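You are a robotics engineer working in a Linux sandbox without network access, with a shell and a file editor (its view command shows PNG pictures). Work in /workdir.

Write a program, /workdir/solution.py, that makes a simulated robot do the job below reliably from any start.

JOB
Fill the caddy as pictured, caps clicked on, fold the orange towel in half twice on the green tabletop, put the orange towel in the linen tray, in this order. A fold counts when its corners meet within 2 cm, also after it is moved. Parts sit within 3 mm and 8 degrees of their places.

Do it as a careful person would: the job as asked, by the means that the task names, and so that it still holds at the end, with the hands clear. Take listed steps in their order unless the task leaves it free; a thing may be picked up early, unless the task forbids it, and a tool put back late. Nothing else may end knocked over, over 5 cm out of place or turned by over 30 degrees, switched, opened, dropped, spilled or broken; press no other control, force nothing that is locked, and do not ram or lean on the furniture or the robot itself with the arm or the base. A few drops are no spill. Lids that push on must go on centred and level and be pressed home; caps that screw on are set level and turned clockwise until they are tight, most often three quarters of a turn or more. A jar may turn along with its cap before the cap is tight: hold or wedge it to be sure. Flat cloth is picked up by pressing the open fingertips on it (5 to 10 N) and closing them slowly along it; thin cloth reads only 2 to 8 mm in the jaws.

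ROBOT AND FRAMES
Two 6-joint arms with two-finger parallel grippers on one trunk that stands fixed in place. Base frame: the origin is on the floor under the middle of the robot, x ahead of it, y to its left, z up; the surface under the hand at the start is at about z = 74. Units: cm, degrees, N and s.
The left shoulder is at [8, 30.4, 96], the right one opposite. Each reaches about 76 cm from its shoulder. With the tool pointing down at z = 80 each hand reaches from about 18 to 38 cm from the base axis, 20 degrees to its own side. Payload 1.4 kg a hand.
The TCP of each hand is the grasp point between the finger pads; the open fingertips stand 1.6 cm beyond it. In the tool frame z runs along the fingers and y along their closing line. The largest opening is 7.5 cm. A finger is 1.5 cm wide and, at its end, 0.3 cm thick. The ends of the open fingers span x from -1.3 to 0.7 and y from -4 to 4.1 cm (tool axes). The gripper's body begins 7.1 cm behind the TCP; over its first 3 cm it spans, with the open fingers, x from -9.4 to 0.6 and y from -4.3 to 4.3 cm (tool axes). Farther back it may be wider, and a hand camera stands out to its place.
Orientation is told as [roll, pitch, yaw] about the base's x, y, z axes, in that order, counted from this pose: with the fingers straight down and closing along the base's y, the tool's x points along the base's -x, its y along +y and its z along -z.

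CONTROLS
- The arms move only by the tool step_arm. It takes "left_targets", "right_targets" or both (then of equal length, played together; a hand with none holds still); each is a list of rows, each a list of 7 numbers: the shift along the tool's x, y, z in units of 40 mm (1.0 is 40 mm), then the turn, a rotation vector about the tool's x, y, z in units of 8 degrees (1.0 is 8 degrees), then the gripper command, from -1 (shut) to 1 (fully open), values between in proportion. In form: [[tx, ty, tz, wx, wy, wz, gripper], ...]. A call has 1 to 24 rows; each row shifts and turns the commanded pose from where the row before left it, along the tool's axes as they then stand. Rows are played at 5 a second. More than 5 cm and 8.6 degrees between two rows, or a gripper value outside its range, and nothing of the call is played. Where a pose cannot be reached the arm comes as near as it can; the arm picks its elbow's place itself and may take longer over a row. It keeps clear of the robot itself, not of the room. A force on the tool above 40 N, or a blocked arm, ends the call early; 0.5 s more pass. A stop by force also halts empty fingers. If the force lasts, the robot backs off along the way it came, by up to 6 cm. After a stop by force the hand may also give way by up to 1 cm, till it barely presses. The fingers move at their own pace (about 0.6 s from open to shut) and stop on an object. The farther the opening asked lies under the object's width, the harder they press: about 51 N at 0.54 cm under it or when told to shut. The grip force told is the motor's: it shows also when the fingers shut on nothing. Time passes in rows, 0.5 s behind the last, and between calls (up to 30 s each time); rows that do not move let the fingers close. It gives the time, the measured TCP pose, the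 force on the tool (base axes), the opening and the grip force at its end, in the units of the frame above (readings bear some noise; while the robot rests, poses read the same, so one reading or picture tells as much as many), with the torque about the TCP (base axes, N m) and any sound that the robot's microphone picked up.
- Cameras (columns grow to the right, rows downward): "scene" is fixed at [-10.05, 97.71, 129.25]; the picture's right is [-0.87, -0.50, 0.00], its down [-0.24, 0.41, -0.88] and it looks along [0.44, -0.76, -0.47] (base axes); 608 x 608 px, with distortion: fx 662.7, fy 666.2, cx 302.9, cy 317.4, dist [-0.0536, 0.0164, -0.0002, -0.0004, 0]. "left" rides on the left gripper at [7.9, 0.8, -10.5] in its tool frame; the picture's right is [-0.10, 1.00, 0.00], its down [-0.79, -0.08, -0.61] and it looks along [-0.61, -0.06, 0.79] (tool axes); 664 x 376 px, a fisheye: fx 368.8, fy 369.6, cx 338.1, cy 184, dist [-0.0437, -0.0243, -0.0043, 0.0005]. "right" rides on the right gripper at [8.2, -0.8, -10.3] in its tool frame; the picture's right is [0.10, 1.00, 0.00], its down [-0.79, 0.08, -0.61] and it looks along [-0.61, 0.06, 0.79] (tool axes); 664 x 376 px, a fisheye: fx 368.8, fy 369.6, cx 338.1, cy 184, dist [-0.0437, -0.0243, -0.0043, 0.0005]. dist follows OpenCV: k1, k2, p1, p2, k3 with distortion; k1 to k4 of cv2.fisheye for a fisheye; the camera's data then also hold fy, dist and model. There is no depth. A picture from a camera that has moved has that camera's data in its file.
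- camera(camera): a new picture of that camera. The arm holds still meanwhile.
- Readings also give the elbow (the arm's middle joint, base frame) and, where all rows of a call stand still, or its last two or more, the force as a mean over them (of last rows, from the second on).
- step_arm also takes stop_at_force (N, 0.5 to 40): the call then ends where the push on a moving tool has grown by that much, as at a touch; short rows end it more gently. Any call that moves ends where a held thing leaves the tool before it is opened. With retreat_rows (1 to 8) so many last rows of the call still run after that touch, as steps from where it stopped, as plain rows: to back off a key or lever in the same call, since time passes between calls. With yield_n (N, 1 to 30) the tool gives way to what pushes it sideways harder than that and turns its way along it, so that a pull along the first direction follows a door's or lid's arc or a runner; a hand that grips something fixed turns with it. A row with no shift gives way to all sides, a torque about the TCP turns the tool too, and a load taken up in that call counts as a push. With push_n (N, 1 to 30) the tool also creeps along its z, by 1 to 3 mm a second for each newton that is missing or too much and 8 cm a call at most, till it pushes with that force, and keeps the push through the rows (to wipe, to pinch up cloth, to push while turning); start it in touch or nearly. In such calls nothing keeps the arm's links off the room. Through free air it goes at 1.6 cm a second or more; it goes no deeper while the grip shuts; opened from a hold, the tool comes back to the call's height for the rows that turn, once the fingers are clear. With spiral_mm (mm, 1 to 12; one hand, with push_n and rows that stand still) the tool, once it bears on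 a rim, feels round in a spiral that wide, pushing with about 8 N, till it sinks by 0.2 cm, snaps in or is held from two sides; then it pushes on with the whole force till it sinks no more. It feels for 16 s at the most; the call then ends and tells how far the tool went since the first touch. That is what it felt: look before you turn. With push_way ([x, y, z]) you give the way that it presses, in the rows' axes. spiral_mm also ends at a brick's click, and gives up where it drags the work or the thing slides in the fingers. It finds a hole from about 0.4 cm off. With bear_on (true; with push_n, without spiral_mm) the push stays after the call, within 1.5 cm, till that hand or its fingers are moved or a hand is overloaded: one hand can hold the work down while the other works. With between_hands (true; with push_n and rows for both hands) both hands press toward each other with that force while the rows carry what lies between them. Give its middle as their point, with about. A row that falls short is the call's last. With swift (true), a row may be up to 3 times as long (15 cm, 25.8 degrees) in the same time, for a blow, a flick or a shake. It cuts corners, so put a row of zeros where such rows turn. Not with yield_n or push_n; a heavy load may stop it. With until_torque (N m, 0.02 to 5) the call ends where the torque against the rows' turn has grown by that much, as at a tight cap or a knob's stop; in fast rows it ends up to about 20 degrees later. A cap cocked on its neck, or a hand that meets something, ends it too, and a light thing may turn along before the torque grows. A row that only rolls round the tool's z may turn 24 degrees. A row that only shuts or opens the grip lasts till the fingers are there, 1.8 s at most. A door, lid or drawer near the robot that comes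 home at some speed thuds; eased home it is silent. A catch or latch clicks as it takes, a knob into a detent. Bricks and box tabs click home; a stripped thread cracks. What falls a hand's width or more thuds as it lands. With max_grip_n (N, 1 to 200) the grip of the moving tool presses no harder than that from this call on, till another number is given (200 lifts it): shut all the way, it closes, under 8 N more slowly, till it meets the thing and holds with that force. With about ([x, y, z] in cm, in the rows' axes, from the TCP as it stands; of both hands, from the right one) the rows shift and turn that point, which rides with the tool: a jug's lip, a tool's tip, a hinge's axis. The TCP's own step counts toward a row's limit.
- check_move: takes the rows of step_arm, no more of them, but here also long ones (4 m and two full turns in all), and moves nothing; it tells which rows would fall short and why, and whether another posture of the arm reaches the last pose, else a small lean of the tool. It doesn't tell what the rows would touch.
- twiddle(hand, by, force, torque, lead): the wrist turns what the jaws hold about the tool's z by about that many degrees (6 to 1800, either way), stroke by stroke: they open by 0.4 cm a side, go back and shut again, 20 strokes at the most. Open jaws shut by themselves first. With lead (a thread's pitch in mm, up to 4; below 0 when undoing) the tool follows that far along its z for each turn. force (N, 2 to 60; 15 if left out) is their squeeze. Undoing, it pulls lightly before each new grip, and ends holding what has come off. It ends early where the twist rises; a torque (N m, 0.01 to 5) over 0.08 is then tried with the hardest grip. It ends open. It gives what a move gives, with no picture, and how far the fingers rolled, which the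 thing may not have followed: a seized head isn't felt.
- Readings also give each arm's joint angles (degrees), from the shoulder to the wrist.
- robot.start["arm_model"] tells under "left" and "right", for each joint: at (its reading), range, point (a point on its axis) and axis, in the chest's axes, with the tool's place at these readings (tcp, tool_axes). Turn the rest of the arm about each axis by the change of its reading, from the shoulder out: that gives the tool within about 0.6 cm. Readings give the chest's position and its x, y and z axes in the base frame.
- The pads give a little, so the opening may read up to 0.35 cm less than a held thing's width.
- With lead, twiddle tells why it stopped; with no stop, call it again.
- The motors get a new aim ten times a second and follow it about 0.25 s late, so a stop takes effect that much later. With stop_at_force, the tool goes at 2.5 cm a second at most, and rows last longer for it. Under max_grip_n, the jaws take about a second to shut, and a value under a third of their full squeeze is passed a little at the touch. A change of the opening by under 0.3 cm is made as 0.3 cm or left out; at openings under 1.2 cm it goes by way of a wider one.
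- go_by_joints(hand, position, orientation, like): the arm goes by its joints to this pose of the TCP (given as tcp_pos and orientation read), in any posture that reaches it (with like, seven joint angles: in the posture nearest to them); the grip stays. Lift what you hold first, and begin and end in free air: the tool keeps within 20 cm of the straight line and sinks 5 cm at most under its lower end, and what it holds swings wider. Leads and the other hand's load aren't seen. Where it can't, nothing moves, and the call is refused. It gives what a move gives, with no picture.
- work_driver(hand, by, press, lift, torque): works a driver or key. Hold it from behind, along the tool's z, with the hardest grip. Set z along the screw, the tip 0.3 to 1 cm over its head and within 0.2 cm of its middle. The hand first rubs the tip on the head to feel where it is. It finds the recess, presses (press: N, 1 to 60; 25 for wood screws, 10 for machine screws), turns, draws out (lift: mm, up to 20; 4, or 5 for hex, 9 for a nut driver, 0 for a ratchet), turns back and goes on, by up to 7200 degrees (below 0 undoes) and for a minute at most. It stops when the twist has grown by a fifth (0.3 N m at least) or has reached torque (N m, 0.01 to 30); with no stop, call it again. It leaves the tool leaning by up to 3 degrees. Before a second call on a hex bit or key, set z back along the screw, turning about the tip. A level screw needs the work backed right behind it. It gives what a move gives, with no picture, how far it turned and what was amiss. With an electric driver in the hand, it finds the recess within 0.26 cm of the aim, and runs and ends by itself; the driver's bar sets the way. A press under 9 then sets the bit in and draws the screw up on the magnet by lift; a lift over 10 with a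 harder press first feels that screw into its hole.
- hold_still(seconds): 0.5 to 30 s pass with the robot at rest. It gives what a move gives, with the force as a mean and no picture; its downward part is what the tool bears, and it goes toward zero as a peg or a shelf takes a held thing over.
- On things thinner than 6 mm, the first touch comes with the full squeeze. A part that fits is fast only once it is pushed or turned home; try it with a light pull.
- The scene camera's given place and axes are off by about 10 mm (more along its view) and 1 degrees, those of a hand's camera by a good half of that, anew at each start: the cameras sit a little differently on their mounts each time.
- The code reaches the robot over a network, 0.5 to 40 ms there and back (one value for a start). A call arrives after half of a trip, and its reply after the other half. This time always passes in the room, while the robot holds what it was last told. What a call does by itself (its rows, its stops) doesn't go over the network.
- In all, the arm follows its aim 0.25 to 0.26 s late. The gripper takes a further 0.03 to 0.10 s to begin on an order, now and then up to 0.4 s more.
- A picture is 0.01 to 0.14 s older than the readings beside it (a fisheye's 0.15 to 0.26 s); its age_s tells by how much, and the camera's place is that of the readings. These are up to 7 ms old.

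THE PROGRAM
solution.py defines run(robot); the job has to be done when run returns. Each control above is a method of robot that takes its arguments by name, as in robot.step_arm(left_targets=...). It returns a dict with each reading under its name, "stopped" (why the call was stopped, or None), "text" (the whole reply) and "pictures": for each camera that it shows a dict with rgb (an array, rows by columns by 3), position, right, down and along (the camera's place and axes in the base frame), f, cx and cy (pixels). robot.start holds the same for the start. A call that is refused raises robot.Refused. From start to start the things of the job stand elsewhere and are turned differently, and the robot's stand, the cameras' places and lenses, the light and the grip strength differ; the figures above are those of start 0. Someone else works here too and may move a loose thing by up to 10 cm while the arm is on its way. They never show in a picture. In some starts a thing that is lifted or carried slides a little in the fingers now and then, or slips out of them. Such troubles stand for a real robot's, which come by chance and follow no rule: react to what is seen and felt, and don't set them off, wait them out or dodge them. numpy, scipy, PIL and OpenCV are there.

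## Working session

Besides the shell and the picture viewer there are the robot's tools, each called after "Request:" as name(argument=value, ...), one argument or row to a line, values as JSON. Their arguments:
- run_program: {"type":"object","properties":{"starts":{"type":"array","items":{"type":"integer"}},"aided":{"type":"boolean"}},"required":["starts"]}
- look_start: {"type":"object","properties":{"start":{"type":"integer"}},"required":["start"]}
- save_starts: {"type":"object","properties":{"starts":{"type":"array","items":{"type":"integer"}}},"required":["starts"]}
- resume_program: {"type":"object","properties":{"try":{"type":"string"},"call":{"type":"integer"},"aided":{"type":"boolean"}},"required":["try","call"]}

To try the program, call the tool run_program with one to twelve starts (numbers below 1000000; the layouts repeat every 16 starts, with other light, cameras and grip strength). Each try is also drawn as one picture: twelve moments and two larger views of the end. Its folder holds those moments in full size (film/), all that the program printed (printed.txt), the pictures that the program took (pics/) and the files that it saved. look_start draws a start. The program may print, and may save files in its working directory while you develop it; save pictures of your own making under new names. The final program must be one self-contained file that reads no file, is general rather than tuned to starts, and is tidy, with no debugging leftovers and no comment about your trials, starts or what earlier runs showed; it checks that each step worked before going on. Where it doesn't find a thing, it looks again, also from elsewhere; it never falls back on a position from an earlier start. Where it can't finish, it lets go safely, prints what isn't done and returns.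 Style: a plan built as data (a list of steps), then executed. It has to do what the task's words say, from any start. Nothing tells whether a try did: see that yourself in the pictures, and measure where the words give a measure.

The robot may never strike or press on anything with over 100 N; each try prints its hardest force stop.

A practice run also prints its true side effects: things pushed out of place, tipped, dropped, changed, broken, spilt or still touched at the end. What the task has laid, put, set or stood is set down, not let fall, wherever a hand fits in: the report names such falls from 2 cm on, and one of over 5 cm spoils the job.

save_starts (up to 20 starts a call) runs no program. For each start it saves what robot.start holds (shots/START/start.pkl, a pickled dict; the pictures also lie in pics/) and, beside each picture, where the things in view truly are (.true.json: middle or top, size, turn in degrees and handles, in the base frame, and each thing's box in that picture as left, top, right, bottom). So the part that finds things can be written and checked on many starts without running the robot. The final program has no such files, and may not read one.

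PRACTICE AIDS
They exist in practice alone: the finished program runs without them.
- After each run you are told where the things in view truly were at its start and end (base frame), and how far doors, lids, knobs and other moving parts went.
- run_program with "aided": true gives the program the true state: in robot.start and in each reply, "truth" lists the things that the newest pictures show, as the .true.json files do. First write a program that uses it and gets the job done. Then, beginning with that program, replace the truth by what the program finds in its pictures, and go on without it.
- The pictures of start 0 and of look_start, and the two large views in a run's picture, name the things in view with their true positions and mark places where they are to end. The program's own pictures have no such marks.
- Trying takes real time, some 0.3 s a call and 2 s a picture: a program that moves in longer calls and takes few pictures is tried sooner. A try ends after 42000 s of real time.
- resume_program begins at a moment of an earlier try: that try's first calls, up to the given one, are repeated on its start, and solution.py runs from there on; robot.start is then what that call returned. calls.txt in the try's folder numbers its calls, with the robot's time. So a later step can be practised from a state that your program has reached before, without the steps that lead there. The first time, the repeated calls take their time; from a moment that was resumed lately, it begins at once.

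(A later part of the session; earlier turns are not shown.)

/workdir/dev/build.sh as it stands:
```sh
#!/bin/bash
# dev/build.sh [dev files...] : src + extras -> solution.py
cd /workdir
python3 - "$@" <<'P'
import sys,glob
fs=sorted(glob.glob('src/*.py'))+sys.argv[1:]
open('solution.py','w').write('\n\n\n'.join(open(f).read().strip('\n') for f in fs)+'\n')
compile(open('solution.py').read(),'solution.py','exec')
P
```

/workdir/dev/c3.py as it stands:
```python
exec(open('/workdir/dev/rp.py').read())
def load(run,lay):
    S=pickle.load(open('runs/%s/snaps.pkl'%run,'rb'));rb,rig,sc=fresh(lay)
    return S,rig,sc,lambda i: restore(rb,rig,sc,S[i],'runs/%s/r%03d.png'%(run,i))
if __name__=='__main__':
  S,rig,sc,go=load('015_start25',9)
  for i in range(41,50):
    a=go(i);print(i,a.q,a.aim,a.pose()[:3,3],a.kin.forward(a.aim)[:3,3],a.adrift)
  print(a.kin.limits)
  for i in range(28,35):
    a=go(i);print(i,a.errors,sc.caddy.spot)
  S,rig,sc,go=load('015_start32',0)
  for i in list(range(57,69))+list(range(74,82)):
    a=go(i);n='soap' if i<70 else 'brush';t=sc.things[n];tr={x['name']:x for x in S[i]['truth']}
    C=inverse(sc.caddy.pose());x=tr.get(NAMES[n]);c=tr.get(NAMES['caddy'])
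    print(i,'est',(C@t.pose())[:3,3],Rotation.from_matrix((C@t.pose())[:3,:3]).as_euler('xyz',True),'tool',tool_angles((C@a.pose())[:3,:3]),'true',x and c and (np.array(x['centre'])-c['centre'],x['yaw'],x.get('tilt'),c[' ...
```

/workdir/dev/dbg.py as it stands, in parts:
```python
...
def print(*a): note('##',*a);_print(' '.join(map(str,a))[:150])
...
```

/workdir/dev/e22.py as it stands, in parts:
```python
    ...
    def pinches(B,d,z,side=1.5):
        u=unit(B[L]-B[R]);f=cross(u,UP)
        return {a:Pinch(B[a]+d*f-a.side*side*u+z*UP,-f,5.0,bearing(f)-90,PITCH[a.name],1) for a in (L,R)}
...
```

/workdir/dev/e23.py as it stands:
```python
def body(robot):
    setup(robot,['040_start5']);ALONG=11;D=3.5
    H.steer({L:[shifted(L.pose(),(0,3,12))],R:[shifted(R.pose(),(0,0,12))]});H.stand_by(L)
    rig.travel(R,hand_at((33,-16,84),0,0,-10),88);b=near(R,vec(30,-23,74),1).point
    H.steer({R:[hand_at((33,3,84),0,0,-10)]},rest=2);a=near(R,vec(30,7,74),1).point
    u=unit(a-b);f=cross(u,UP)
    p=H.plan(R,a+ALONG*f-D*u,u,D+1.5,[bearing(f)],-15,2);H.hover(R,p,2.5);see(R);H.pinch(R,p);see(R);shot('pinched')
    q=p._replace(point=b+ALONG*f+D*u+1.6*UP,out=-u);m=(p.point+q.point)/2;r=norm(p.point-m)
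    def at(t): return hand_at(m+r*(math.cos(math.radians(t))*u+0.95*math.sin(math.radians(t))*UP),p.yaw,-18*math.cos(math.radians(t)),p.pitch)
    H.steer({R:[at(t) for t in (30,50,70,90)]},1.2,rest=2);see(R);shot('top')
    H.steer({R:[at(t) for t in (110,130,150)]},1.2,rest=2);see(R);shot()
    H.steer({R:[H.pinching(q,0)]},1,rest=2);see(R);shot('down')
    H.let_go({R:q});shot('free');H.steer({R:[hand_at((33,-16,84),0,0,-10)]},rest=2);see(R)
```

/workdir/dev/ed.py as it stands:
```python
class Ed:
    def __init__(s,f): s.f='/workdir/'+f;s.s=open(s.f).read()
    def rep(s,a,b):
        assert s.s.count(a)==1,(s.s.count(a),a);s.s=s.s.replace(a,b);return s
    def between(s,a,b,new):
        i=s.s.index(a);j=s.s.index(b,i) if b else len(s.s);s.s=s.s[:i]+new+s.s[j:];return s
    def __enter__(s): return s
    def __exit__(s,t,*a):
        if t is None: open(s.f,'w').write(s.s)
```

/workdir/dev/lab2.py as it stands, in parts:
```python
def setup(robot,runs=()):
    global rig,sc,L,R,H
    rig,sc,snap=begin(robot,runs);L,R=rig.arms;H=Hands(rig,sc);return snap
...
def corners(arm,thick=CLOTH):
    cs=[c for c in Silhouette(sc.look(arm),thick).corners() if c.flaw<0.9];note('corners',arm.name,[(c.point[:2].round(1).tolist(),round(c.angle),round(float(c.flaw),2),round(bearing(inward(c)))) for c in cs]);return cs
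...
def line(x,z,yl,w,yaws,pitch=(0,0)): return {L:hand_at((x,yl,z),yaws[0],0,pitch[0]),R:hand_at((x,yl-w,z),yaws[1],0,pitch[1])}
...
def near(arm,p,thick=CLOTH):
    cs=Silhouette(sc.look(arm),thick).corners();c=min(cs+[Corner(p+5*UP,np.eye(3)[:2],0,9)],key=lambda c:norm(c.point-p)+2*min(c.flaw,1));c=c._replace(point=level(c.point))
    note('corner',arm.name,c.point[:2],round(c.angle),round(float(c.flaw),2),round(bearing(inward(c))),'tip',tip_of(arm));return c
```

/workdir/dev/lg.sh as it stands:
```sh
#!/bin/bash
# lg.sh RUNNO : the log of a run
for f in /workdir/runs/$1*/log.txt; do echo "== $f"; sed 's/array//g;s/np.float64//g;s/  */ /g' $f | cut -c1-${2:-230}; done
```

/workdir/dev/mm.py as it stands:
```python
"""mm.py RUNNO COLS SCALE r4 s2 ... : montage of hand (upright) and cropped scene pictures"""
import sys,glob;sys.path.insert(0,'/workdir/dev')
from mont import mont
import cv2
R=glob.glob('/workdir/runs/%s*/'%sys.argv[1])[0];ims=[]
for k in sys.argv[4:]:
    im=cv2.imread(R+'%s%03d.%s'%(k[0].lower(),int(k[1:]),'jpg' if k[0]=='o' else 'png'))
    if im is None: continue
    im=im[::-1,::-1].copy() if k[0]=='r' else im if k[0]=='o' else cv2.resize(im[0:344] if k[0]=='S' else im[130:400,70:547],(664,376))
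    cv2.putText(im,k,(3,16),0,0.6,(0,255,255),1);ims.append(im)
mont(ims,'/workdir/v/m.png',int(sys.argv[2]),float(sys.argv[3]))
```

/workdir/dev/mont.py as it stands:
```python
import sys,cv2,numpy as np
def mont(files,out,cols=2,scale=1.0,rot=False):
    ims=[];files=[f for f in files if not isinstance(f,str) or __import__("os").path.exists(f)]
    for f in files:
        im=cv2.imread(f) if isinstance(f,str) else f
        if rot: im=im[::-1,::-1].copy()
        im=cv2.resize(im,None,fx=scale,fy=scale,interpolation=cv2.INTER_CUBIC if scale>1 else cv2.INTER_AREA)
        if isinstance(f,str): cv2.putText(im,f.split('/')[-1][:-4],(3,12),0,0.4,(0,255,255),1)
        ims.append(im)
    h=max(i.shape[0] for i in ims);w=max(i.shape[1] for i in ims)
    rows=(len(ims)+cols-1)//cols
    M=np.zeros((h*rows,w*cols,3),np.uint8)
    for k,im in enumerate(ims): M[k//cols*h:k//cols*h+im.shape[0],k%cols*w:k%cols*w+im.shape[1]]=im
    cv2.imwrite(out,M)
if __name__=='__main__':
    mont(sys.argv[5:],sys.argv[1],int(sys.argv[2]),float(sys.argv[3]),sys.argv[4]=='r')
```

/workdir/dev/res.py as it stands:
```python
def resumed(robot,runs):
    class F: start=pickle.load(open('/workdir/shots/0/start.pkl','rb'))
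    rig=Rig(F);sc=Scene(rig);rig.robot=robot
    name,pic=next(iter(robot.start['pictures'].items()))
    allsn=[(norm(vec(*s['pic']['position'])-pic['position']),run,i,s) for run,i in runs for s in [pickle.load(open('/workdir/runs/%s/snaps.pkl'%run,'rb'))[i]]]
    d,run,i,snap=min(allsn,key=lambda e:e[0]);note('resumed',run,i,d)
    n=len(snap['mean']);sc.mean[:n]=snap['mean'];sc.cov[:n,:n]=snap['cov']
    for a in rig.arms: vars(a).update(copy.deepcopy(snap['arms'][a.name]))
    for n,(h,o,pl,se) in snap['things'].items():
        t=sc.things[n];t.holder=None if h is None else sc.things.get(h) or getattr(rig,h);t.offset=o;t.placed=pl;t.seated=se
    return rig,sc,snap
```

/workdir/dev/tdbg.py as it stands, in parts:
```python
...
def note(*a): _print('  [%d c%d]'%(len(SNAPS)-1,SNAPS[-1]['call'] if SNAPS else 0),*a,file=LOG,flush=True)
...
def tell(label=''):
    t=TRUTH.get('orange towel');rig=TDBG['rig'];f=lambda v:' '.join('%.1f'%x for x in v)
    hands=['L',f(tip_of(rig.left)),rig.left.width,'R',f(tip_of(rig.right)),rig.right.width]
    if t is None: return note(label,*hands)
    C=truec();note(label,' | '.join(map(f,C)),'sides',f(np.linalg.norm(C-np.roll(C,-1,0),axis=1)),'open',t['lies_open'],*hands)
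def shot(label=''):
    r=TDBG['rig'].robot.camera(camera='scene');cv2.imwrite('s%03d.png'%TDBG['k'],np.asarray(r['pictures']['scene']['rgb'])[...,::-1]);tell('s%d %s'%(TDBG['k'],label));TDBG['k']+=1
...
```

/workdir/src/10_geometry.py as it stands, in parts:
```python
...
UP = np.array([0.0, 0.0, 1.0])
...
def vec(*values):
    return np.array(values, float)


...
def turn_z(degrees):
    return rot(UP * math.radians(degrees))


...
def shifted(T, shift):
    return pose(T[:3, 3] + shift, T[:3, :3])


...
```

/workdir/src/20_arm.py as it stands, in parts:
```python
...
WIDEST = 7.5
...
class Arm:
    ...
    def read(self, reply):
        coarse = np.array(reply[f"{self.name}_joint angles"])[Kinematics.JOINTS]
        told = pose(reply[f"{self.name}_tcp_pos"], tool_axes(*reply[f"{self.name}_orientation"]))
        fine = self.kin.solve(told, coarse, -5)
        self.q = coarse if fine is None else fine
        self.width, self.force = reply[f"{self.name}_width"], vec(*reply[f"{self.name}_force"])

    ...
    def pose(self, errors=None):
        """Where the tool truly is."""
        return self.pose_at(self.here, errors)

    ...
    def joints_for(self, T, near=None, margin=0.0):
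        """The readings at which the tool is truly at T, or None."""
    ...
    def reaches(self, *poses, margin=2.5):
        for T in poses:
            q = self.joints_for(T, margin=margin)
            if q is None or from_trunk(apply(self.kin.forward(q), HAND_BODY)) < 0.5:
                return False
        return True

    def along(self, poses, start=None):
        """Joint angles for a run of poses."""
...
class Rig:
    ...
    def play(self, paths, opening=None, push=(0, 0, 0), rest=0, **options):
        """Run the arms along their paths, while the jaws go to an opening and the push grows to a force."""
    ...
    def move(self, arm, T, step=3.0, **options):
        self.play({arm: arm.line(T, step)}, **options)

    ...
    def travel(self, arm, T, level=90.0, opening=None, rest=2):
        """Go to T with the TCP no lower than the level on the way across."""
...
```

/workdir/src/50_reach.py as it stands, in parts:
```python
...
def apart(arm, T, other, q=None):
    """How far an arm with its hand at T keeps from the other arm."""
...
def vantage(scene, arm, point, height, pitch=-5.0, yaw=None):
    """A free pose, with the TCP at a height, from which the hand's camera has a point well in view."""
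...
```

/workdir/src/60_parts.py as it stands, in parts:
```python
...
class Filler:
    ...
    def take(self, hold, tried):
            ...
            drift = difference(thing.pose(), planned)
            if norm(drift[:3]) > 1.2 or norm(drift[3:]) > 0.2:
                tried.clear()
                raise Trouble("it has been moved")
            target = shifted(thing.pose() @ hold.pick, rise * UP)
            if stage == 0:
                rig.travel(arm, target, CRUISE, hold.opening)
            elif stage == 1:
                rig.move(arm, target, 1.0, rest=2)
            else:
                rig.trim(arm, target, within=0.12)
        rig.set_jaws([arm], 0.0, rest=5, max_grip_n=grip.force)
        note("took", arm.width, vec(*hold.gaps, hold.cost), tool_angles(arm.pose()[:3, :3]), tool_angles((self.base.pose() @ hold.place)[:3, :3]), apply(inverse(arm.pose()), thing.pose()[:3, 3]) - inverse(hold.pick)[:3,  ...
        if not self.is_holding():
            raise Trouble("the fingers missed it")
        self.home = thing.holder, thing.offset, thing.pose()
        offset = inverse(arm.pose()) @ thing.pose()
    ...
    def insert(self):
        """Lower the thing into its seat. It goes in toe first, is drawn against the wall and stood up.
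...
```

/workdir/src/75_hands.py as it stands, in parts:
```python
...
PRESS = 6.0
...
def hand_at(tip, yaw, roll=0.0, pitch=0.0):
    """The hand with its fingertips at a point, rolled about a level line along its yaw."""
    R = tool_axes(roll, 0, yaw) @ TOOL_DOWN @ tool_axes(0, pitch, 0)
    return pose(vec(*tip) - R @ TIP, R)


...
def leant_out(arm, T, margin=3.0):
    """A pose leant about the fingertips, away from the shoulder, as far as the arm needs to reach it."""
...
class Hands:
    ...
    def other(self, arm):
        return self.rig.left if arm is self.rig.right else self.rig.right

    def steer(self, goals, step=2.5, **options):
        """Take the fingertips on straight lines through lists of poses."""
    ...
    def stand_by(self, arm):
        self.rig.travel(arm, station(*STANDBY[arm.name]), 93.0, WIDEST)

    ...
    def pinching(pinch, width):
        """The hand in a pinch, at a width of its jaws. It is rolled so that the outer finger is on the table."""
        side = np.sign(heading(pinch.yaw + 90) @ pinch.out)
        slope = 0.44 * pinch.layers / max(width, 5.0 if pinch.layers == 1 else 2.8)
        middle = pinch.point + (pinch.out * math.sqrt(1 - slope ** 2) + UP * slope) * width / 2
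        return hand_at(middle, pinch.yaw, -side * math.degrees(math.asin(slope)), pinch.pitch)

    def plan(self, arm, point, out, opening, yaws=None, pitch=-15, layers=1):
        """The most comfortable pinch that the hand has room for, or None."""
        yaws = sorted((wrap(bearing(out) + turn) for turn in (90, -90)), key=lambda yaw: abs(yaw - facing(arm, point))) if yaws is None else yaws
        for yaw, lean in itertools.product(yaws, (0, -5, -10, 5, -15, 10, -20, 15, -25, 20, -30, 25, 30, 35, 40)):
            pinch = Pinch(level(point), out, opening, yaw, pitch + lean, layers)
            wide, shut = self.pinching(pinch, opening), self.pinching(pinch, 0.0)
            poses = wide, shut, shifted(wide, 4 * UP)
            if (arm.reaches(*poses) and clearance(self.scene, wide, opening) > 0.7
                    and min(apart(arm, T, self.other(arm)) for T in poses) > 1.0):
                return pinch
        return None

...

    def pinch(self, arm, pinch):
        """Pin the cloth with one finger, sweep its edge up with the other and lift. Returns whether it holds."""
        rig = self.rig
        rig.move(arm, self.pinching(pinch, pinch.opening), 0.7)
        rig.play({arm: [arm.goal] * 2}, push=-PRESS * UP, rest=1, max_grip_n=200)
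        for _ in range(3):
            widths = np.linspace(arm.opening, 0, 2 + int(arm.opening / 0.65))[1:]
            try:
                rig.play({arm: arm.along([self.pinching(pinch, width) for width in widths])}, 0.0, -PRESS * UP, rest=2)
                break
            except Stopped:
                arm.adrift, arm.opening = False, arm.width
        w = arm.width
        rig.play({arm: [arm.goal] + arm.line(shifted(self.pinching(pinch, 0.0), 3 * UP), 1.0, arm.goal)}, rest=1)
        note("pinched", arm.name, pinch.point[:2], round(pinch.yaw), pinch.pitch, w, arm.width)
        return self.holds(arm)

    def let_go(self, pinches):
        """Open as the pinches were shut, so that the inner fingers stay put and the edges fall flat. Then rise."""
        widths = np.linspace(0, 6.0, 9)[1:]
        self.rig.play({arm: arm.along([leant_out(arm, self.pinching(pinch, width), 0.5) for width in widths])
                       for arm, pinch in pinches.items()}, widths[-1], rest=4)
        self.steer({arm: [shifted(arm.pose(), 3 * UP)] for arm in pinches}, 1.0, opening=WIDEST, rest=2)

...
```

Request:
resume_program(
  try="040_start5",
  call=141,
  aided=true,
)

```text
start 5: the program ran to its end; ended at 248 s after 10 calls; force stops 0; side effects: kit towel is still touched; picture: runs/041_start5/film.png
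truly, at the start (base frame, cm): shampoo bottle middle [40.8, 48.7, 79.1], turned -102.0 degrees; shower gel bottle middle [39.7, 38.6, 79.1], turned -61.0 degrees; conditioner bottle middle [42.8, 18.5, 79.1], turned 176.0 degrees; tooth mug middle [32.6, 51.9, 77.5], turned 15.0 degrees; guest soap middle [33.6, 62.7, 75.1], turned -150.0 degrees; small nail brush middle [26.9, 22.4, 75.2], turned -50.0 degrees; shower coin middle [42.4, 28.9, 75.8], turned -113.0 degrees; blue bottle cap middle [49.3, 56.6, 75.0], turned 50.0 degrees; green bottle cap middle [35.4, 31.1, 75.0], turned 165.0 degrees; pink bottle cap middle [29.6, 39.9, 75.0], turned 172.0 degrees; orange towel middle [50.1, -6.4, 76.1], its own corners [[49.3, -0.8, 74.2], [58.5, -14.3, 74.3], [51.1, -19.2, 75.3], [43.6, 4.9, 74.3]], 26% lying open; green tabletop top [57.0, 4.0, 74.0], turned 90.0 degrees; kit basket top [39.9, -37.8, 74.4], turned -92.0 degrees; token holder middle [42.6, 28.8, 74.7], turned -113.0 degrees; linen tray middle [39.9, -37.8, 76.2], turned -92.0 degrees
truly, at the end (base frame, cm): shampoo bottle middle [40.8, 48.7, 79.1], turned -102.0 degrees; shower gel bottle middle [39.7, 38.6, 79.1], turned -61.0 degrees; conditioner bottle middle [42.8, 18.5, 79.1], turned 176.0 degrees; tooth mug middle [32.6, 51.9, 77.5], turned 15.0 degrees; guest soap middle [33.6, 62.7, 75.1], turned -150.0 degrees; small nail brush middle [26.9, 22.4, 75.2], turned -50.0 degrees; shower coin middle [42.4, 28.9, 75.8], turned -113.0 degrees; blue bottle cap middle [49.3, 56.6, 75.0], turned 50.0 degrees; green bottle cap middle [35.4, 31.1, 75.0], turned 165.0 degrees; pink bottle cap middle [29.6, 39.9, 75.0], turned 172.0 degrees; orange towel middle [42.2, -5.4, 74.6], its own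 corners [[29.6, 8.8, 75.4], [29.0, 8.3, 74.3], [31.0, -21.3, 74.5], [31.6, -20.3, 74.9]], 51% lying open; green tabletop top [57.0, 4.0, 74.0], turned 90.0 degrees; kit basket top [39.9, -37.8, 74.4], turned -92.0 degrees; token holder middle [42.6, 28.8, 74.7], turned -113.0 degrees; shower caddy middle [55.0, 41.5, 75.7], turned -90.0 degrees
TROUBLE the right hand cannot reach [41.5  6.3 75.9]
```

```bash
cd /workdir && dev/lg.sh 041 400; python3 dev/mm.py 041 4 0.6 r2 r3 r4 r5 r6 r7 s1 s2 s3 s4
```

```text
== /workdir/runs/041_start5/log.txt
 [-1 c0] resumed 040_start5 13 0.0173205080756843
 [0 c145] corner right [ 30. -23.] 0 9.0 45 tip [ 32.89 -16.15 83.86]
 [1 c147] corner right [31.26 8.27] 146 1.46 -70 tip [33.1 3.09 83.94]
 [2 c149] ## TROUBLE the right hand cannot reach [41.5 6.3 75.9]
 [2 c149] along:292 < pinch:1818 < body:1979 < run:1964[ WARN:0@0.029] global loadsave.cpp:275 findDecoder imread_('/workdir/runs/041_start5/r003.png'): can't open/read file: check file path/integrity
[ WARN:0@0.029] global loadsave.cpp:275 findDecoder imread_('/workdir/runs/041_start5/r004.png'): can't open/read file: check file path/integrity
[ WARN:0@0.029] global loadsave.cpp:275 findDecoder imread_('/workdir/runs/041_start5/r005.png'): can't open/read file: check file path/integrity
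[ WARN:0@0.029] global loadsave.cpp:275 findDecoder imread_('/workdir/runs/041_start5/r006.png'): can't open/read file: check file path/integrity
[ WARN:0@0.029] global loadsave.cpp:275 findDecoder imread_('/workdir/runs/041_start5/r007.png'): can't open/read file: check file path/integrity
[ WARN:0@0.029] global loadsave.cpp:275 findDecoder imread_('/workdir/runs/041_start5/s001.png'): can't open/read file: check file path/integrity
[ WARN:0@0.029] global loadsave.cpp:275 findDecoder imread_('/workdir/runs/041_start5/s002.png'): can't open/read file: check file path/integrity
[ WARN:0@0.029] global loadsave.cpp:275 findDecoder imread_('/workdir/runs/041_start5/s003.png'): can't open/read file: check file path/integrity
[ WARN:0@0.029] global loadsave.cpp:275 findDecoder imread_('/workdir/runs/041_start5/s004.png'): can't open/read file: check file path/integrity
```

View /workdir/v/m.png

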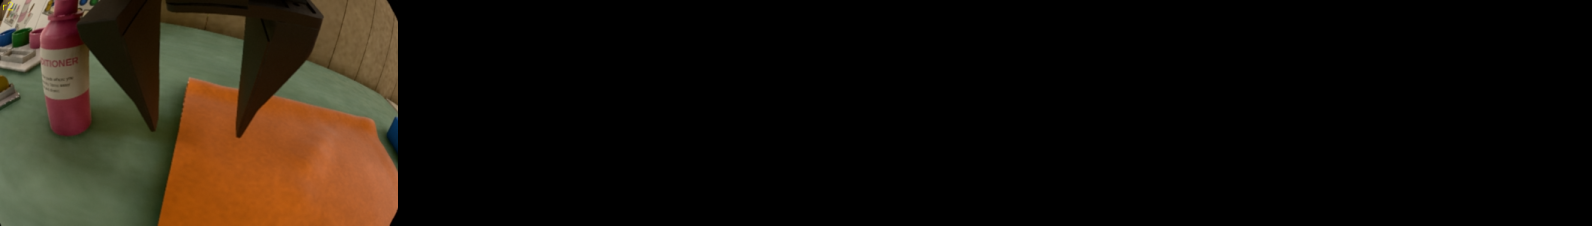

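```bash
cd /workdir && python3 - <<'EOF'
import sys;sys.path.insert(0,'dev')
from ed import Ed
with Ed('src/75_hands.py') as e:
    e.rep("poses = wide, shut, shifted(wide, 4 * UP)","poses = wide, self.pinching(pinch, 2.8), shut, shifted(wide, 4 * UP)")
with Ed('dev/e23.py') as e:
    e.rep("rig.travel(R,hand_at((33,-16,84),0,0,-10),88)","rig.travel(R,vantage(sc,R,vec(31,-21,74),84,0,0),88)")
    e.rep("H.steer({R:[hand_at((33,3,84),0,0,-10)]},rest=2)","H.steer({R:[vantage(sc,R,vec(31,5,74),84,0,0)]},rest=2)")
    e.rep("H.steer({R:[hand_at((33,-16,84),0,0,-10)]},rest=2)","H.steer({R:[vantage(sc,R,vec(31,-21,74),84,0,0)]},rest=2)")
EOF
dev/build.sh dev/dbg.py dev/res.py dev/tdbg.py dev/lab2.py dev/e23.py
```

```text
(no output)
```

Request:
resume_program(
  try="040_start5",
  call=141,
  aided=true,
)

```text
start 5: the program ran to its end; ended at 270 s after 28 calls; force stops 0; side effects: none; picture: runs/042_start5/film.png
truly, at the start (base frame, cm): shampoo bottle middle [40.8, 48.7, 79.1], turned -102.0 degrees; shower gel bottle middle [39.7, 38.6, 79.1], turned -61.0 degrees; conditioner bottle middle [42.8, 18.5, 79.1], turned 176.0 degrees; tooth mug middle [32.6, 51.9, 77.5], turned 15.0 degrees; guest soap middle [33.6, 62.7, 75.1], turned -150.0 degrees; small nail brush middle [26.9, 22.4, 75.2], turned -50.0 degrees; shower coin middle [42.4, 28.9, 75.8], turned -113.0 degrees; blue bottle cap middle [49.3, 56.6, 75.0], turned 50.0 degrees; green bottle cap middle [35.4, 31.1, 75.0], turned 165.0 degrees; pink bottle cap middle [29.6, 39.9, 75.0], turned 172.0 degrees; orange towel middle [50.1, -6.4, 76.1], its own corners [[49.3, -0.8, 74.2], [58.5, -14.3, 74.3], [51.1, -19.2, 75.3], [43.6, 4.9, 74.3]], 26% lying open; green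 tabletop top [57.0, 4.0, 74.0], turned 90.0 degrees; kit basket top [39.9, -37.8, 74.4], turned -92.0 degrees; token holder middle [42.6, 28.8, 74.7], turned -113.0 degrees; linen tray middle [39.9, -37.8, 76.2], turned -92.0 degrees
truly, at the end (base frame, cm): shampoo bottle middle [40.8, 48.7, 79.1], turned -102.0 degrees; shower gel bottle middle [39.7, 38.6, 79.1], turned -61.0 degrees; conditioner bottle middle [42.8, 18.5, 79.1], turned 176.0 degrees; tooth mug middle [32.6, 51.9, 77.5], turned 15.0 degrees; guest soap middle [33.6, 62.7, 75.1], turned -150.0 degrees; small nail brush middle [26.9, 22.4, 75.2], turned -50.0 degrees; shower coin middle [42.4, 28.9, 75.8], turned -113.0 degrees; blue bottle cap middle [49.3, 56.6, 75.0], turned 50.0 degrees; green bottle cap middle [35.4, 31.1, 75.0], turned 165.0 degrees; pink bottle cap middle [29.6, 39.9, 75.0], turned 172.0 degrees; orange towel middle [42.0, -12.4, 75.5], its own corners [[32.6, -23.3, 74.3], [38.3, -8.9, 76.6], [30.6, -19.9, 74.3], [31.1, -19.1, 74.8]], 26% lying open; green tabletop top [57.0, 4.0, 74.0], turned 90.0 degrees; kit basket top [39.9, -37.8, 74.4], turned -92.0 degrees; linen tray middle [39.9, -37.8, 76.2], turned -92.0 degrees; token holder middle [42.6, 28.8, 74.7], turned -113.0 degrees; shower caddy middle [55.0, 41.5, 75.7], turned -90.0 degrees
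```

```bash
cd /workdir && dev/lg.sh 042 400; python3 dev/mm.py 042 4 0.6 r0 r1 r3 r4 r5 r6 r7 s1 s2 s3 s4 2>/dev/null
```

```text
== /workdir/runs/042_start5/log.txt
 [-1 c0] resumed 040_start5 13 0.024494897427830533
 [0 c145] corner right [ 30.75 -22.39] 90 0.33 50 tip [ 29.4 -20.41 82.25]
 [1 c147] corner right [29.95 7.34] 129 1.3 -26 tip [29.38 6.02 82.62]
 [2 c149] pinched right [41.04 4.14] 2 -20 0.68 0.68
 [3 c154] s0 pinched 32.2 10.0 74.7 | 31.7 9.5 74.3 | 30.7 -19.9 74.5 | 31.3 -19.0 74.9 sides 0.8 29.4 1.2 29.0 open 0.47 L 27.1 29.9 96.2 7.49 R 41.1 4.1 76.4 0.68
 [4 c157] s1 top 34.5 -0.6 82.8 | 38.0 -3.6 77.8 | 30.7 -19.9 74.5 | 31.3 -19.0 74.9 sides 6.8 18.2 1.2 20.3 open 0.31 L 27.1 29.9 96.2 7.49 R 41.2 -7.4 85.8 0.65
 [5 c160] s2 31.9 -13.4 81.1 | 38.0 -8.4 76.6 | 30.7 -20.0 74.4 | 31.3 -19.0 74.9 sides 9.1 13.9 1.3 8.4 open 0.24 L 27.1 29.9 96.2 7.49 R 41.8 -17.2 80.3 0.46
 [6 c163] s3 down 32.2 -15.7 77.2 | 37.8 -8.6 76.6 | 30.7 -20.0 74.4 | 31.2 -19.1 74.9 sides 9.1 13.6 1.1 4.2 open 0.24 L 27.1 29.9 96.2 7.49 R 42.4 -18.0 76.4 0.46
 [6 c163] s4 free 32.6 -23.3 74.3 | 38.3 -8.9 76.6 | 30.6 -19.9 74.3 | 31.1 -19.1 74.8 sides 15.7 13.6 1.1 4.5 open 0.26 L 27.1 29.9 96.2 7.49 R 42.0 -21.6 78.9 7.49
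```

View /workdir/v/m.png

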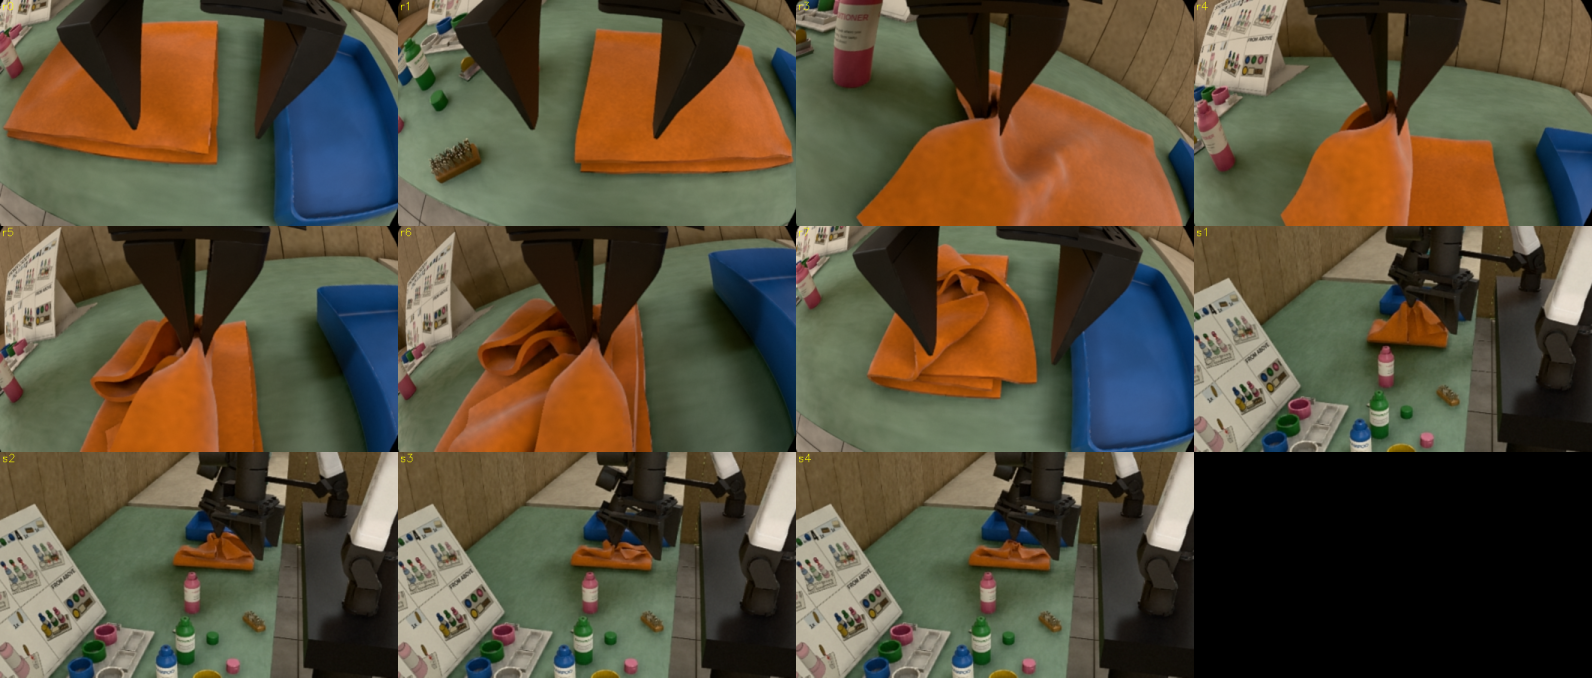

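```bash
cd /workdir
cat > dev/h1.py <<'EOF'
__name__='x';exec(open('dev/c3.py').read())
S,rig,sc,go=load('040_start5',5);go(13);L,R=rig.arms
for x,yl,z in ((33,3,74),(46,3,75),(33,-8,74),(48,-8,75),(33,10,74),(48,10,75),(32,3,88)):
  out=[]
  for pl,pr,yr in ((-15,-12,-90),(-25,0,-90),(-30,5,-90),(-35,10,-90),(-25,15,-90),(-20,-20,90),(-30,-30,90)):
    A,B=hand_at((x,yl,z),-90,10,pl),hand_at((x,yl-21.5,z),yr,10*np.sign(-yr),pr)
    q=R.joints_for(B);out.append(None if q is None or not L.reaches(A) else round(float(apart(L,A,R,q)),1))
  print(x,yl,z,out)
EOF
python3 dev/h1.py
```

```text
33 3 74 [1.6, 6.1, 8.2, 10.5, 10.4, 8.9, 13.0]
46 3 75 [1.3, 5.7, 7.9, 10.2, 10.1, 8.6, 12.7]
33 -8 74 [1.8, 6.2, 8.4, 10.7, 10.4, 9.2, 13.2]
48 -8 75 [1.4, 5.9, 8.1, 10.3, 10.1, 8.8, 12.9]
33 10 74 [None, None, 8.0, 10.3, 10.2, 8.7, 12.7]
48 10 75 [1.1, 5.5, 7.7, 10.0, 9.9, 8.4, 12.4]
32 3 88 [1.5, 6.0, 8.1, 10.4, 10.3, 8.8, 12.9]
```

```bash
cd /workdir && python3 dev/lay.py | cut -c1-260; python3 - <<'EOF'
import sys;sys.path.insert(0,'/workdir/dev')
from mont import mont
import cv2
ims=[cv2.resize(cv2.imread('/workdir/shots/%d/pics/000_scene.png'%k)[170:440,40:540],(500,270)) for k in (0,14,6,12,13,10)]
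mont(ims,'/workdir/v/m2.png',3,1.0)
EOF
```

```text
2 {'name': 'leaflet', 'centre': [70.8, 21.8, 87.3], 'size': [42.0, 19.3, 26.5], 'yaw': -82.0, 'tilt': 0, 'foot_top_z': [74.0, 100.5], 'box': [214, 204, 600, 458]} [50.0, 26.5]
6 {'name': 'leaflet', 'centre': [70.0, 10.8, 87.3], 'size': [42.0, 19.3, 26.5], 'yaw': -97.0, 'tilt': 0, 'foot_top_z': [74.0, 100.5], 'box': [249, 248, 510, 437]} [50.0, 21.5]
12 {'name': 'leaflet', 'centre': [71.0, 19.4, 87.3], 'size': [42.0, 19.3, 26.5], 'yaw': -94.0, 'tilt': 0, 'foot_top_z': [74.0, 100.5], 'box': [277, 221, 608, 451]} [50.0, 21.5]
14 {'name': 'leaflet', 'centre': [67.3, 34.0, 87.3], 'size': [42.0, 19.3, 26.5], 'yaw': -85.0, 'tilt': 0, 'foot_top_z': [74.0, 100.5], 'box': [239, 182, 599, 449]} [45.0, 36.5]
```

View /workdir/v/m.png

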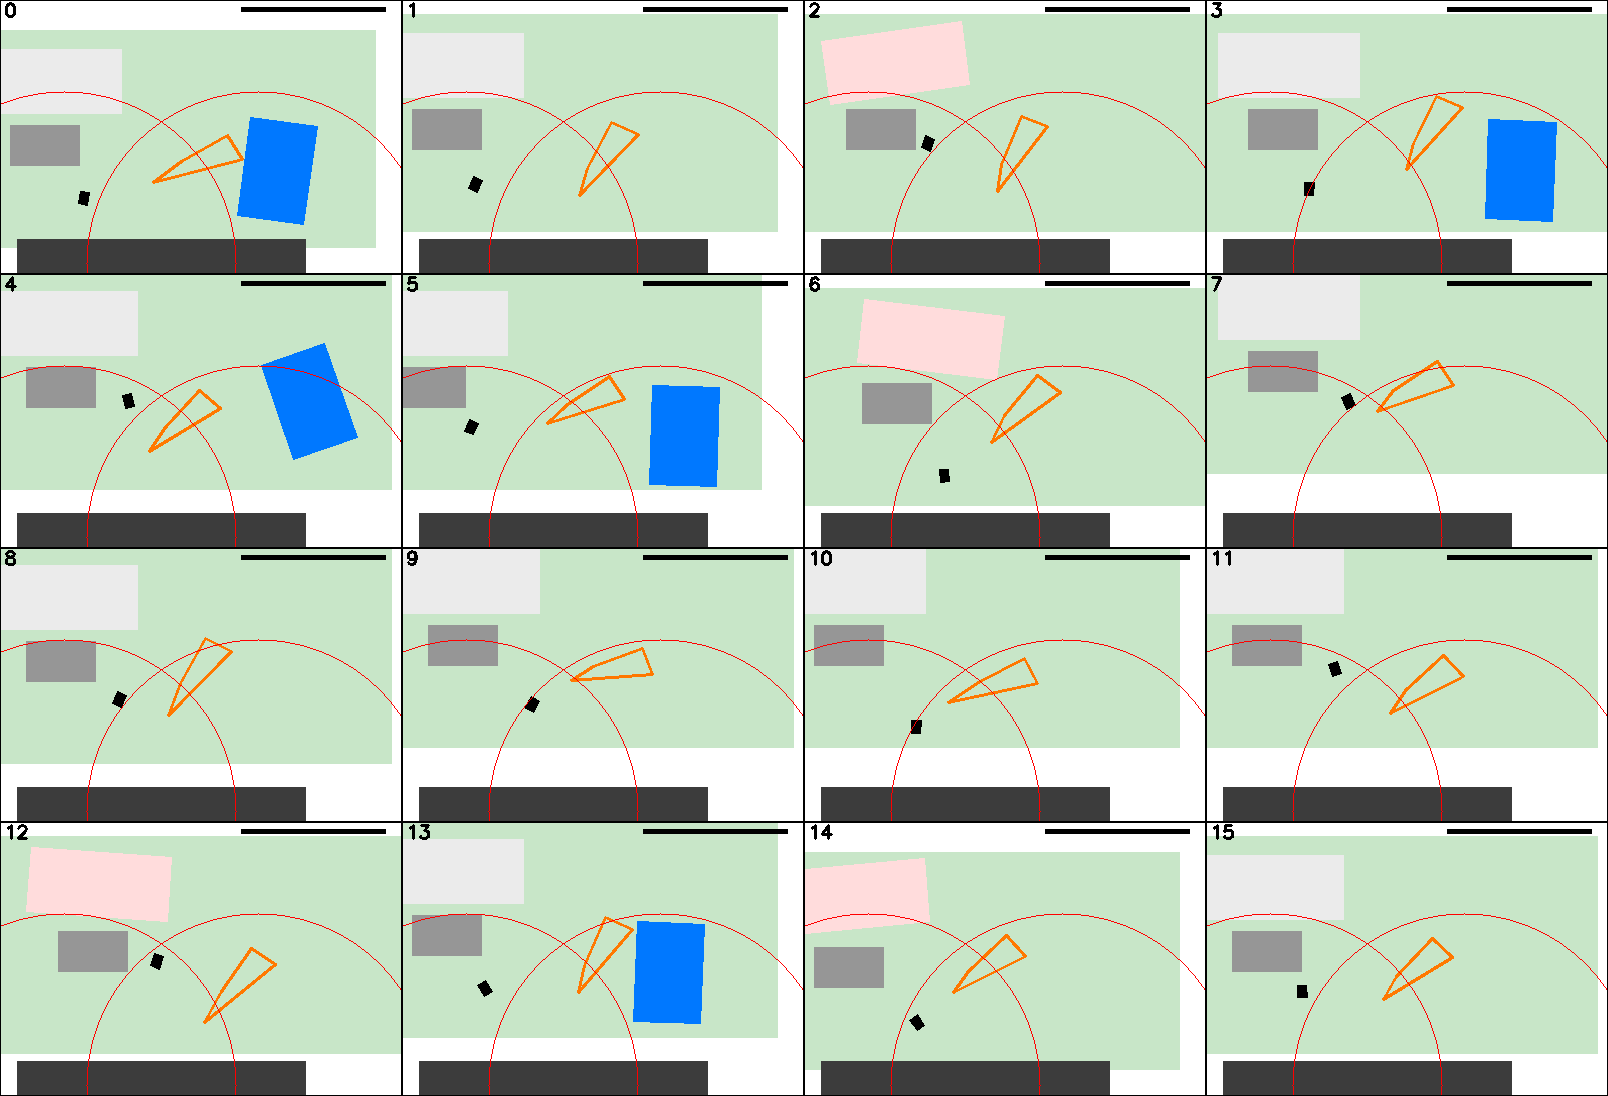

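View /workdir/v/m2.png

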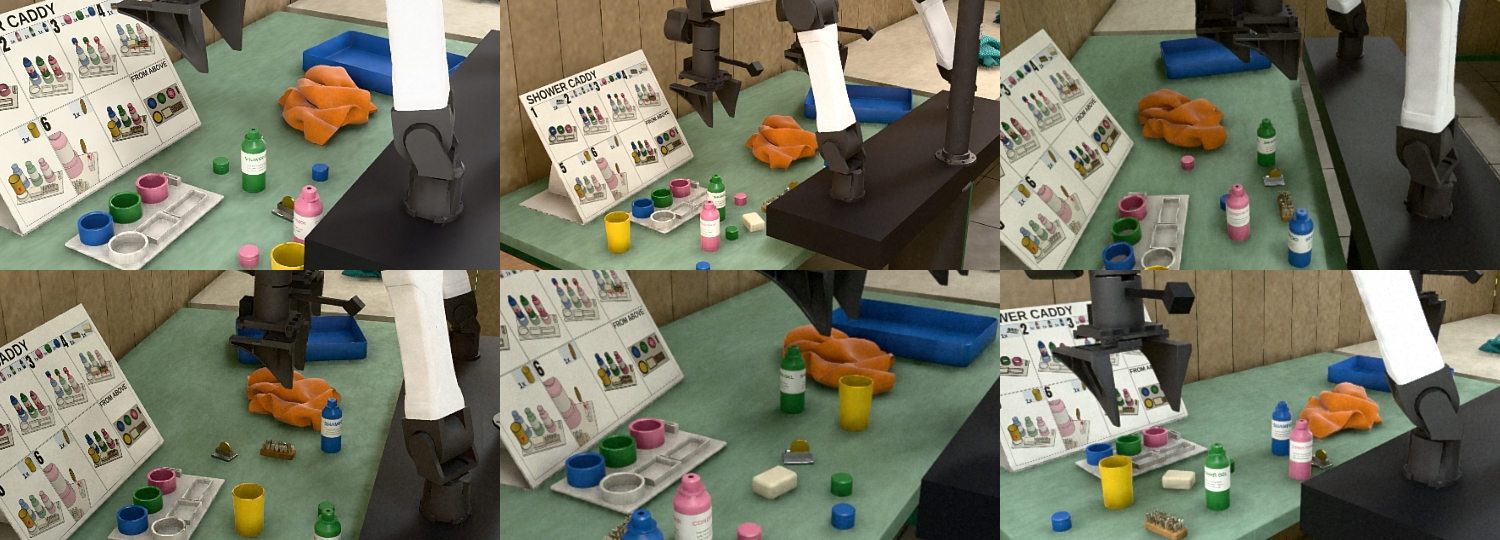

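```bash
cd /workdir && python3 - <<'EOF'
import sys;sys.path.insert(0,'dev')
from ed import Ed
with Ed('src/75_hands.py') as e:
    e.between('''    def pinch(self, arm, pinch):''','''    def let_go(''','''    def pinch(self, pinches):
        """Pin the cloth with one finger and sweep its edge up with the other. Returns whether all hands hold."""
        rig = self.rig
        rig.play({arm: arm.line(self.pinching(pinch, pinch.opening), 0.7) for arm, pinch in pinches.items()})
        rig.play({arm: [arm.goal] * 2 for arm in pinches}, push=-PRESS * UP, rest=1, max_grip_n=200)
        for _ in range(4):
            opening = max(arm.opening for arm in pinches)
            shares = np.linspace(1, 0, 2 + int(opening / 0.65))[1:]
            try:
                rig.play({arm: arm.along([self.pinching(pinch, share * arm.opening) for share in shares])
                          for arm, pinch in pinches.items()}, 0.0, -PRESS * UP, rest=2)
                break
            except Stopped:
                for arm in pinches:
                    arm.adrift, arm.opening = False, arm.width
        w = [arm.width for arm in pinches]
        rig.play({arm: [arm.goal] + arm.line(shifted(self.pinching(pinch, 0.0), 2 * UP), 0.7, arm.goal)
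                  for arm, pinch in pinches.items()}, rest=1)
        note("pinched", [(arm.name, pinch.point[:2], round(pinch.yaw), pinch.pitch, arm.width) for arm, pinch in pinches.items()], w)
        return all(map(self.holds, pinches))

''')
    e.rep('''        widths = np.linspace(0, 6.0, 9)[1:]''','''        widths = np.linspace(0, WIDEST, 11)[1:]''')
    e.rep('''1.0, opening=WIDEST, rest=2)''','''1.0, rest=2)''')
EOF
cat > dev/e24.py <<'EOF'
def body(robot):
    setup(robot,['040_start5'])
    H.steer({L:[shifted(L.pose(),(0,3,12))],R:[shifted(R.pose(),(0,0,12))]});H.stand_by(L)
    c=vec(42.7,-7.5,74.9);e=vec(44,-8,74.9)
    rig.travel(R,hand_at(c+3*UP,60,0,0),88,WIDEST);rig.move(R,hand_at(c,60),0.7);rig.play({R:[R.goal]*2},push=-5*UP,rest=1);shot('pressed')
    rig.play({R:R.along([hand_at(c+(e-c)*t,60-92*t) for t in np.linspace(0,1,22)[1:]])},push=-5*UP,rest=1);shot('turned')
    rig.play({R:[R.goal]+R.line(shifted(R.pose(),4*UP),1,R.goal)},rest=1);tell()
    rig.travel(R,vantage(sc,R,vec(40,-8,74),92,0,0),88);corners(R,1)
    H.steer({R:[hand_at((32,-19,80),-90,0,-5)]},rest=2);H.steer({L:[hand_at((32,5,88),-90,0,-25),hand_at((32,4,80),-90,0,-25)]},rest=2)
    near(L,vec(29,4,74),1);near(R,vec(29,-20,74),1)
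EOF
dev/build.sh dev/dbg.py dev/res.py dev/tdbg.py dev/lab2.py dev/e24.py
```

```text
(no output)
```

Request:
resume_program(
  try="040_start5",
  call=141,
  aided=true,
)

```text
start 5: the program ran to its end; ended at 263 s after 16 calls; force stops 0; side effects: none; picture: runs/043_start5/film.png
truly, at the start (base frame, cm): shampoo bottle middle [40.8, 48.7, 79.1], turned -102.0 degrees; shower gel bottle middle [39.7, 38.6, 79.1], turned -61.0 degrees; conditioner bottle middle [42.8, 18.5, 79.1], turned 176.0 degrees; tooth mug middle [32.6, 51.9, 77.5], turned 15.0 degrees; guest soap middle [33.6, 62.7, 75.1], turned -150.0 degrees; small nail brush middle [26.9, 22.4, 75.2], turned -50.0 degrees; shower coin middle [42.4, 28.9, 75.8], turned -113.0 degrees; blue bottle cap middle [49.3, 56.6, 75.0], turned 50.0 degrees; green bottle cap middle [35.4, 31.1, 75.0], turned 165.0 degrees; pink bottle cap middle [29.6, 39.9, 75.0], turned 172.0 degrees; orange towel middle [50.1, -6.4, 76.1], its own corners [[49.3, -0.8, 74.2], [58.5, -14.3, 74.3], [51.1, -19.2, 75.3], [43.6, 4.9, 74.3]], 26% lying open; green tabletop top [57.0, 4.0, 74.0], turned 90.0 degrees; kit basket top [39.9, -37.8, 74.4], turned -92.0 degrees; token holder middle [42.6, 28.8, 74.7], turned -113.0 degrees; linen tray middle [39.9, -37.8, 76.2], turned -92.0 degrees
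truly, at the end (base frame, cm): shampoo bottle middle [40.8, 48.7, 79.1], turned -102.0 degrees; shower gel bottle middle [39.7, 38.6, 79.1], turned -61.0 degrees; conditioner bottle middle [42.8, 18.5, 79.1], turned 176.0 degrees; tooth mug middle [32.6, 51.9, 77.5], turned 15.0 degrees; guest soap middle [33.6, 62.7, 75.1], turned -150.0 degrees; small nail brush middle [26.9, 22.4, 75.2], turned -50.0 degrees; blue bottle cap middle [49.3, 56.6, 75.0], turned 50.0 degrees; green bottle cap middle [35.4, 31.1, 75.0], turned 165.0 degrees; pink bottle cap middle [29.6, 39.9, 75.0], turned 172.0 degrees; orange towel middle [43.3, -5.8, 74.7], its own corners [[48.9, 11.4, 75.2], [48.1, 11.7, 74.3], [25.8, -1.7, 74.5], [27.0, -1.9, 75.0]], 47% lying open; green tabletop top [57.0, 4.0, 74.0], turned 90.0 degrees; kit basket top [39.9, -37.8, 74.4], turned -92.0 degrees; linen tray middle [39.9, -37.8, 76.2], turned -92.0 degrees; shower caddy middle [55.0, 41.5, 75.7], turned -90.0 degrees
```

```bash
cd /workdir && dev/lg.sh 043 400; python3 dev/mm.py 043 4 0.6 s1 r0 r1 r2 2>/dev/null
```

```text
== /workdir/runs/043_start5/log.txt
 [-1 c0] resumed 040_start5 13 0.024494897427830533
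 [-1 c0] s0 pressed 29.6 8.8 75.4 | 29.0 8.3 74.3 | 31.0 -21.3 74.4 | 31.6 -20.3 74.9 sides 1.3 29.7 1.3 29.2 open 0.51 L 27.0 29.9 96.2 7.49 R 42.4 -7.6 74.5 7.49
 [-1 c0] s1 turned 48.7 11.3 75.1 | 47.9 11.6 74.3 | 26.0 -1.8 74.5 | 27.1 -1.9 75.0 sides 1.2 25.7 1.2 25.3 open 0.46 L 27.0 29.9 96.2 7.49 R 43.1 -8.3 74.4 7.49
 [-1 c0] 48.9 11.4 75.2 | 48.1 11.7 74.3 | 25.8 -1.7 74.5 | 27.0 -1.9 75.0 sides 1.2 26.0 1.3 25.6 open 0.47 L 27.0 29.9 96.2 7.49 R 43.2 -8.4 78.3 7.49
 [0 c153] corners right [([36.1, -25.1], 94, 0.4, 69)]
 [1 c156] corner left [29. 4.] 0 9.0 45 tip [31.97 4.37 80.37]
 [2 c157] corner right [ 29. -20.] 0 9.0 45 tip [ 31.94 -19.12 80. ]
```

View /workdir/v/m.png

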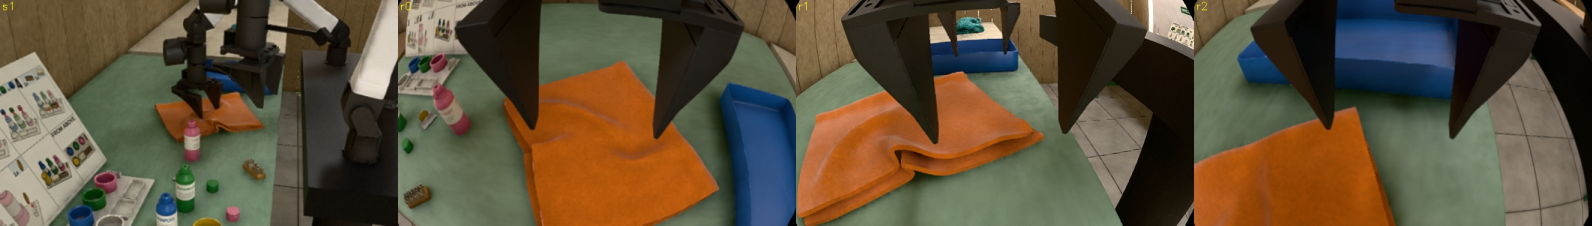

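```bash
cd /workdir && cat > dev/e24.py <<'EOF'
def body(robot):
    setup(robot,['040_start5'])
    H.steer({L:[shifted(L.pose(),(0,3,8))],R:[shifted(R.pose(),(0,0,8))]})
    c=vec(42.7,-8,74.9);e=vec(44,-8,74.9)
    def at(t,z=0): return {a:leant_out(a,hand_at(c+(e-c)*t+z*UP+a.side*turn_z(2-94*t)@vec(-8,10.5,0),40-94*t)) for a in (L,R)}
    go([at(0,10),at(0,3)]);go([at(0)],step=0.7);rig.play({a:[a.goal]*2 for a in (L,R)},push=-4*UP,rest=1);shot('pressed')
    rig.play({a:a.along([at(t)[a] for t in np.linspace(0,1,24)[1:]]) for a in (L,R)},push=-4*UP,rest=1);shot('turned')
    rig.play({a:[a.goal]+a.line(at(1,5)[a],1,a.goal) for a in (L,R)},rest=1);tell()
    H.steer({L:[hand_at((42,9,86),-70,0,-25),hand_at((32,5,80),-90,0,-25)],R:[hand_at((32,-19,84),-70,0,-5),hand_at((32,-19,80),-90,0,-5)]},rest=2)
    near(L,vec(29,4,74),1);near(R,vec(29,-20,74),1)
EOF
dev/build.sh dev/dbg.py dev/res.py dev/tdbg.py dev/lab2.py dev/e24.py
```

```text
(no output)
```

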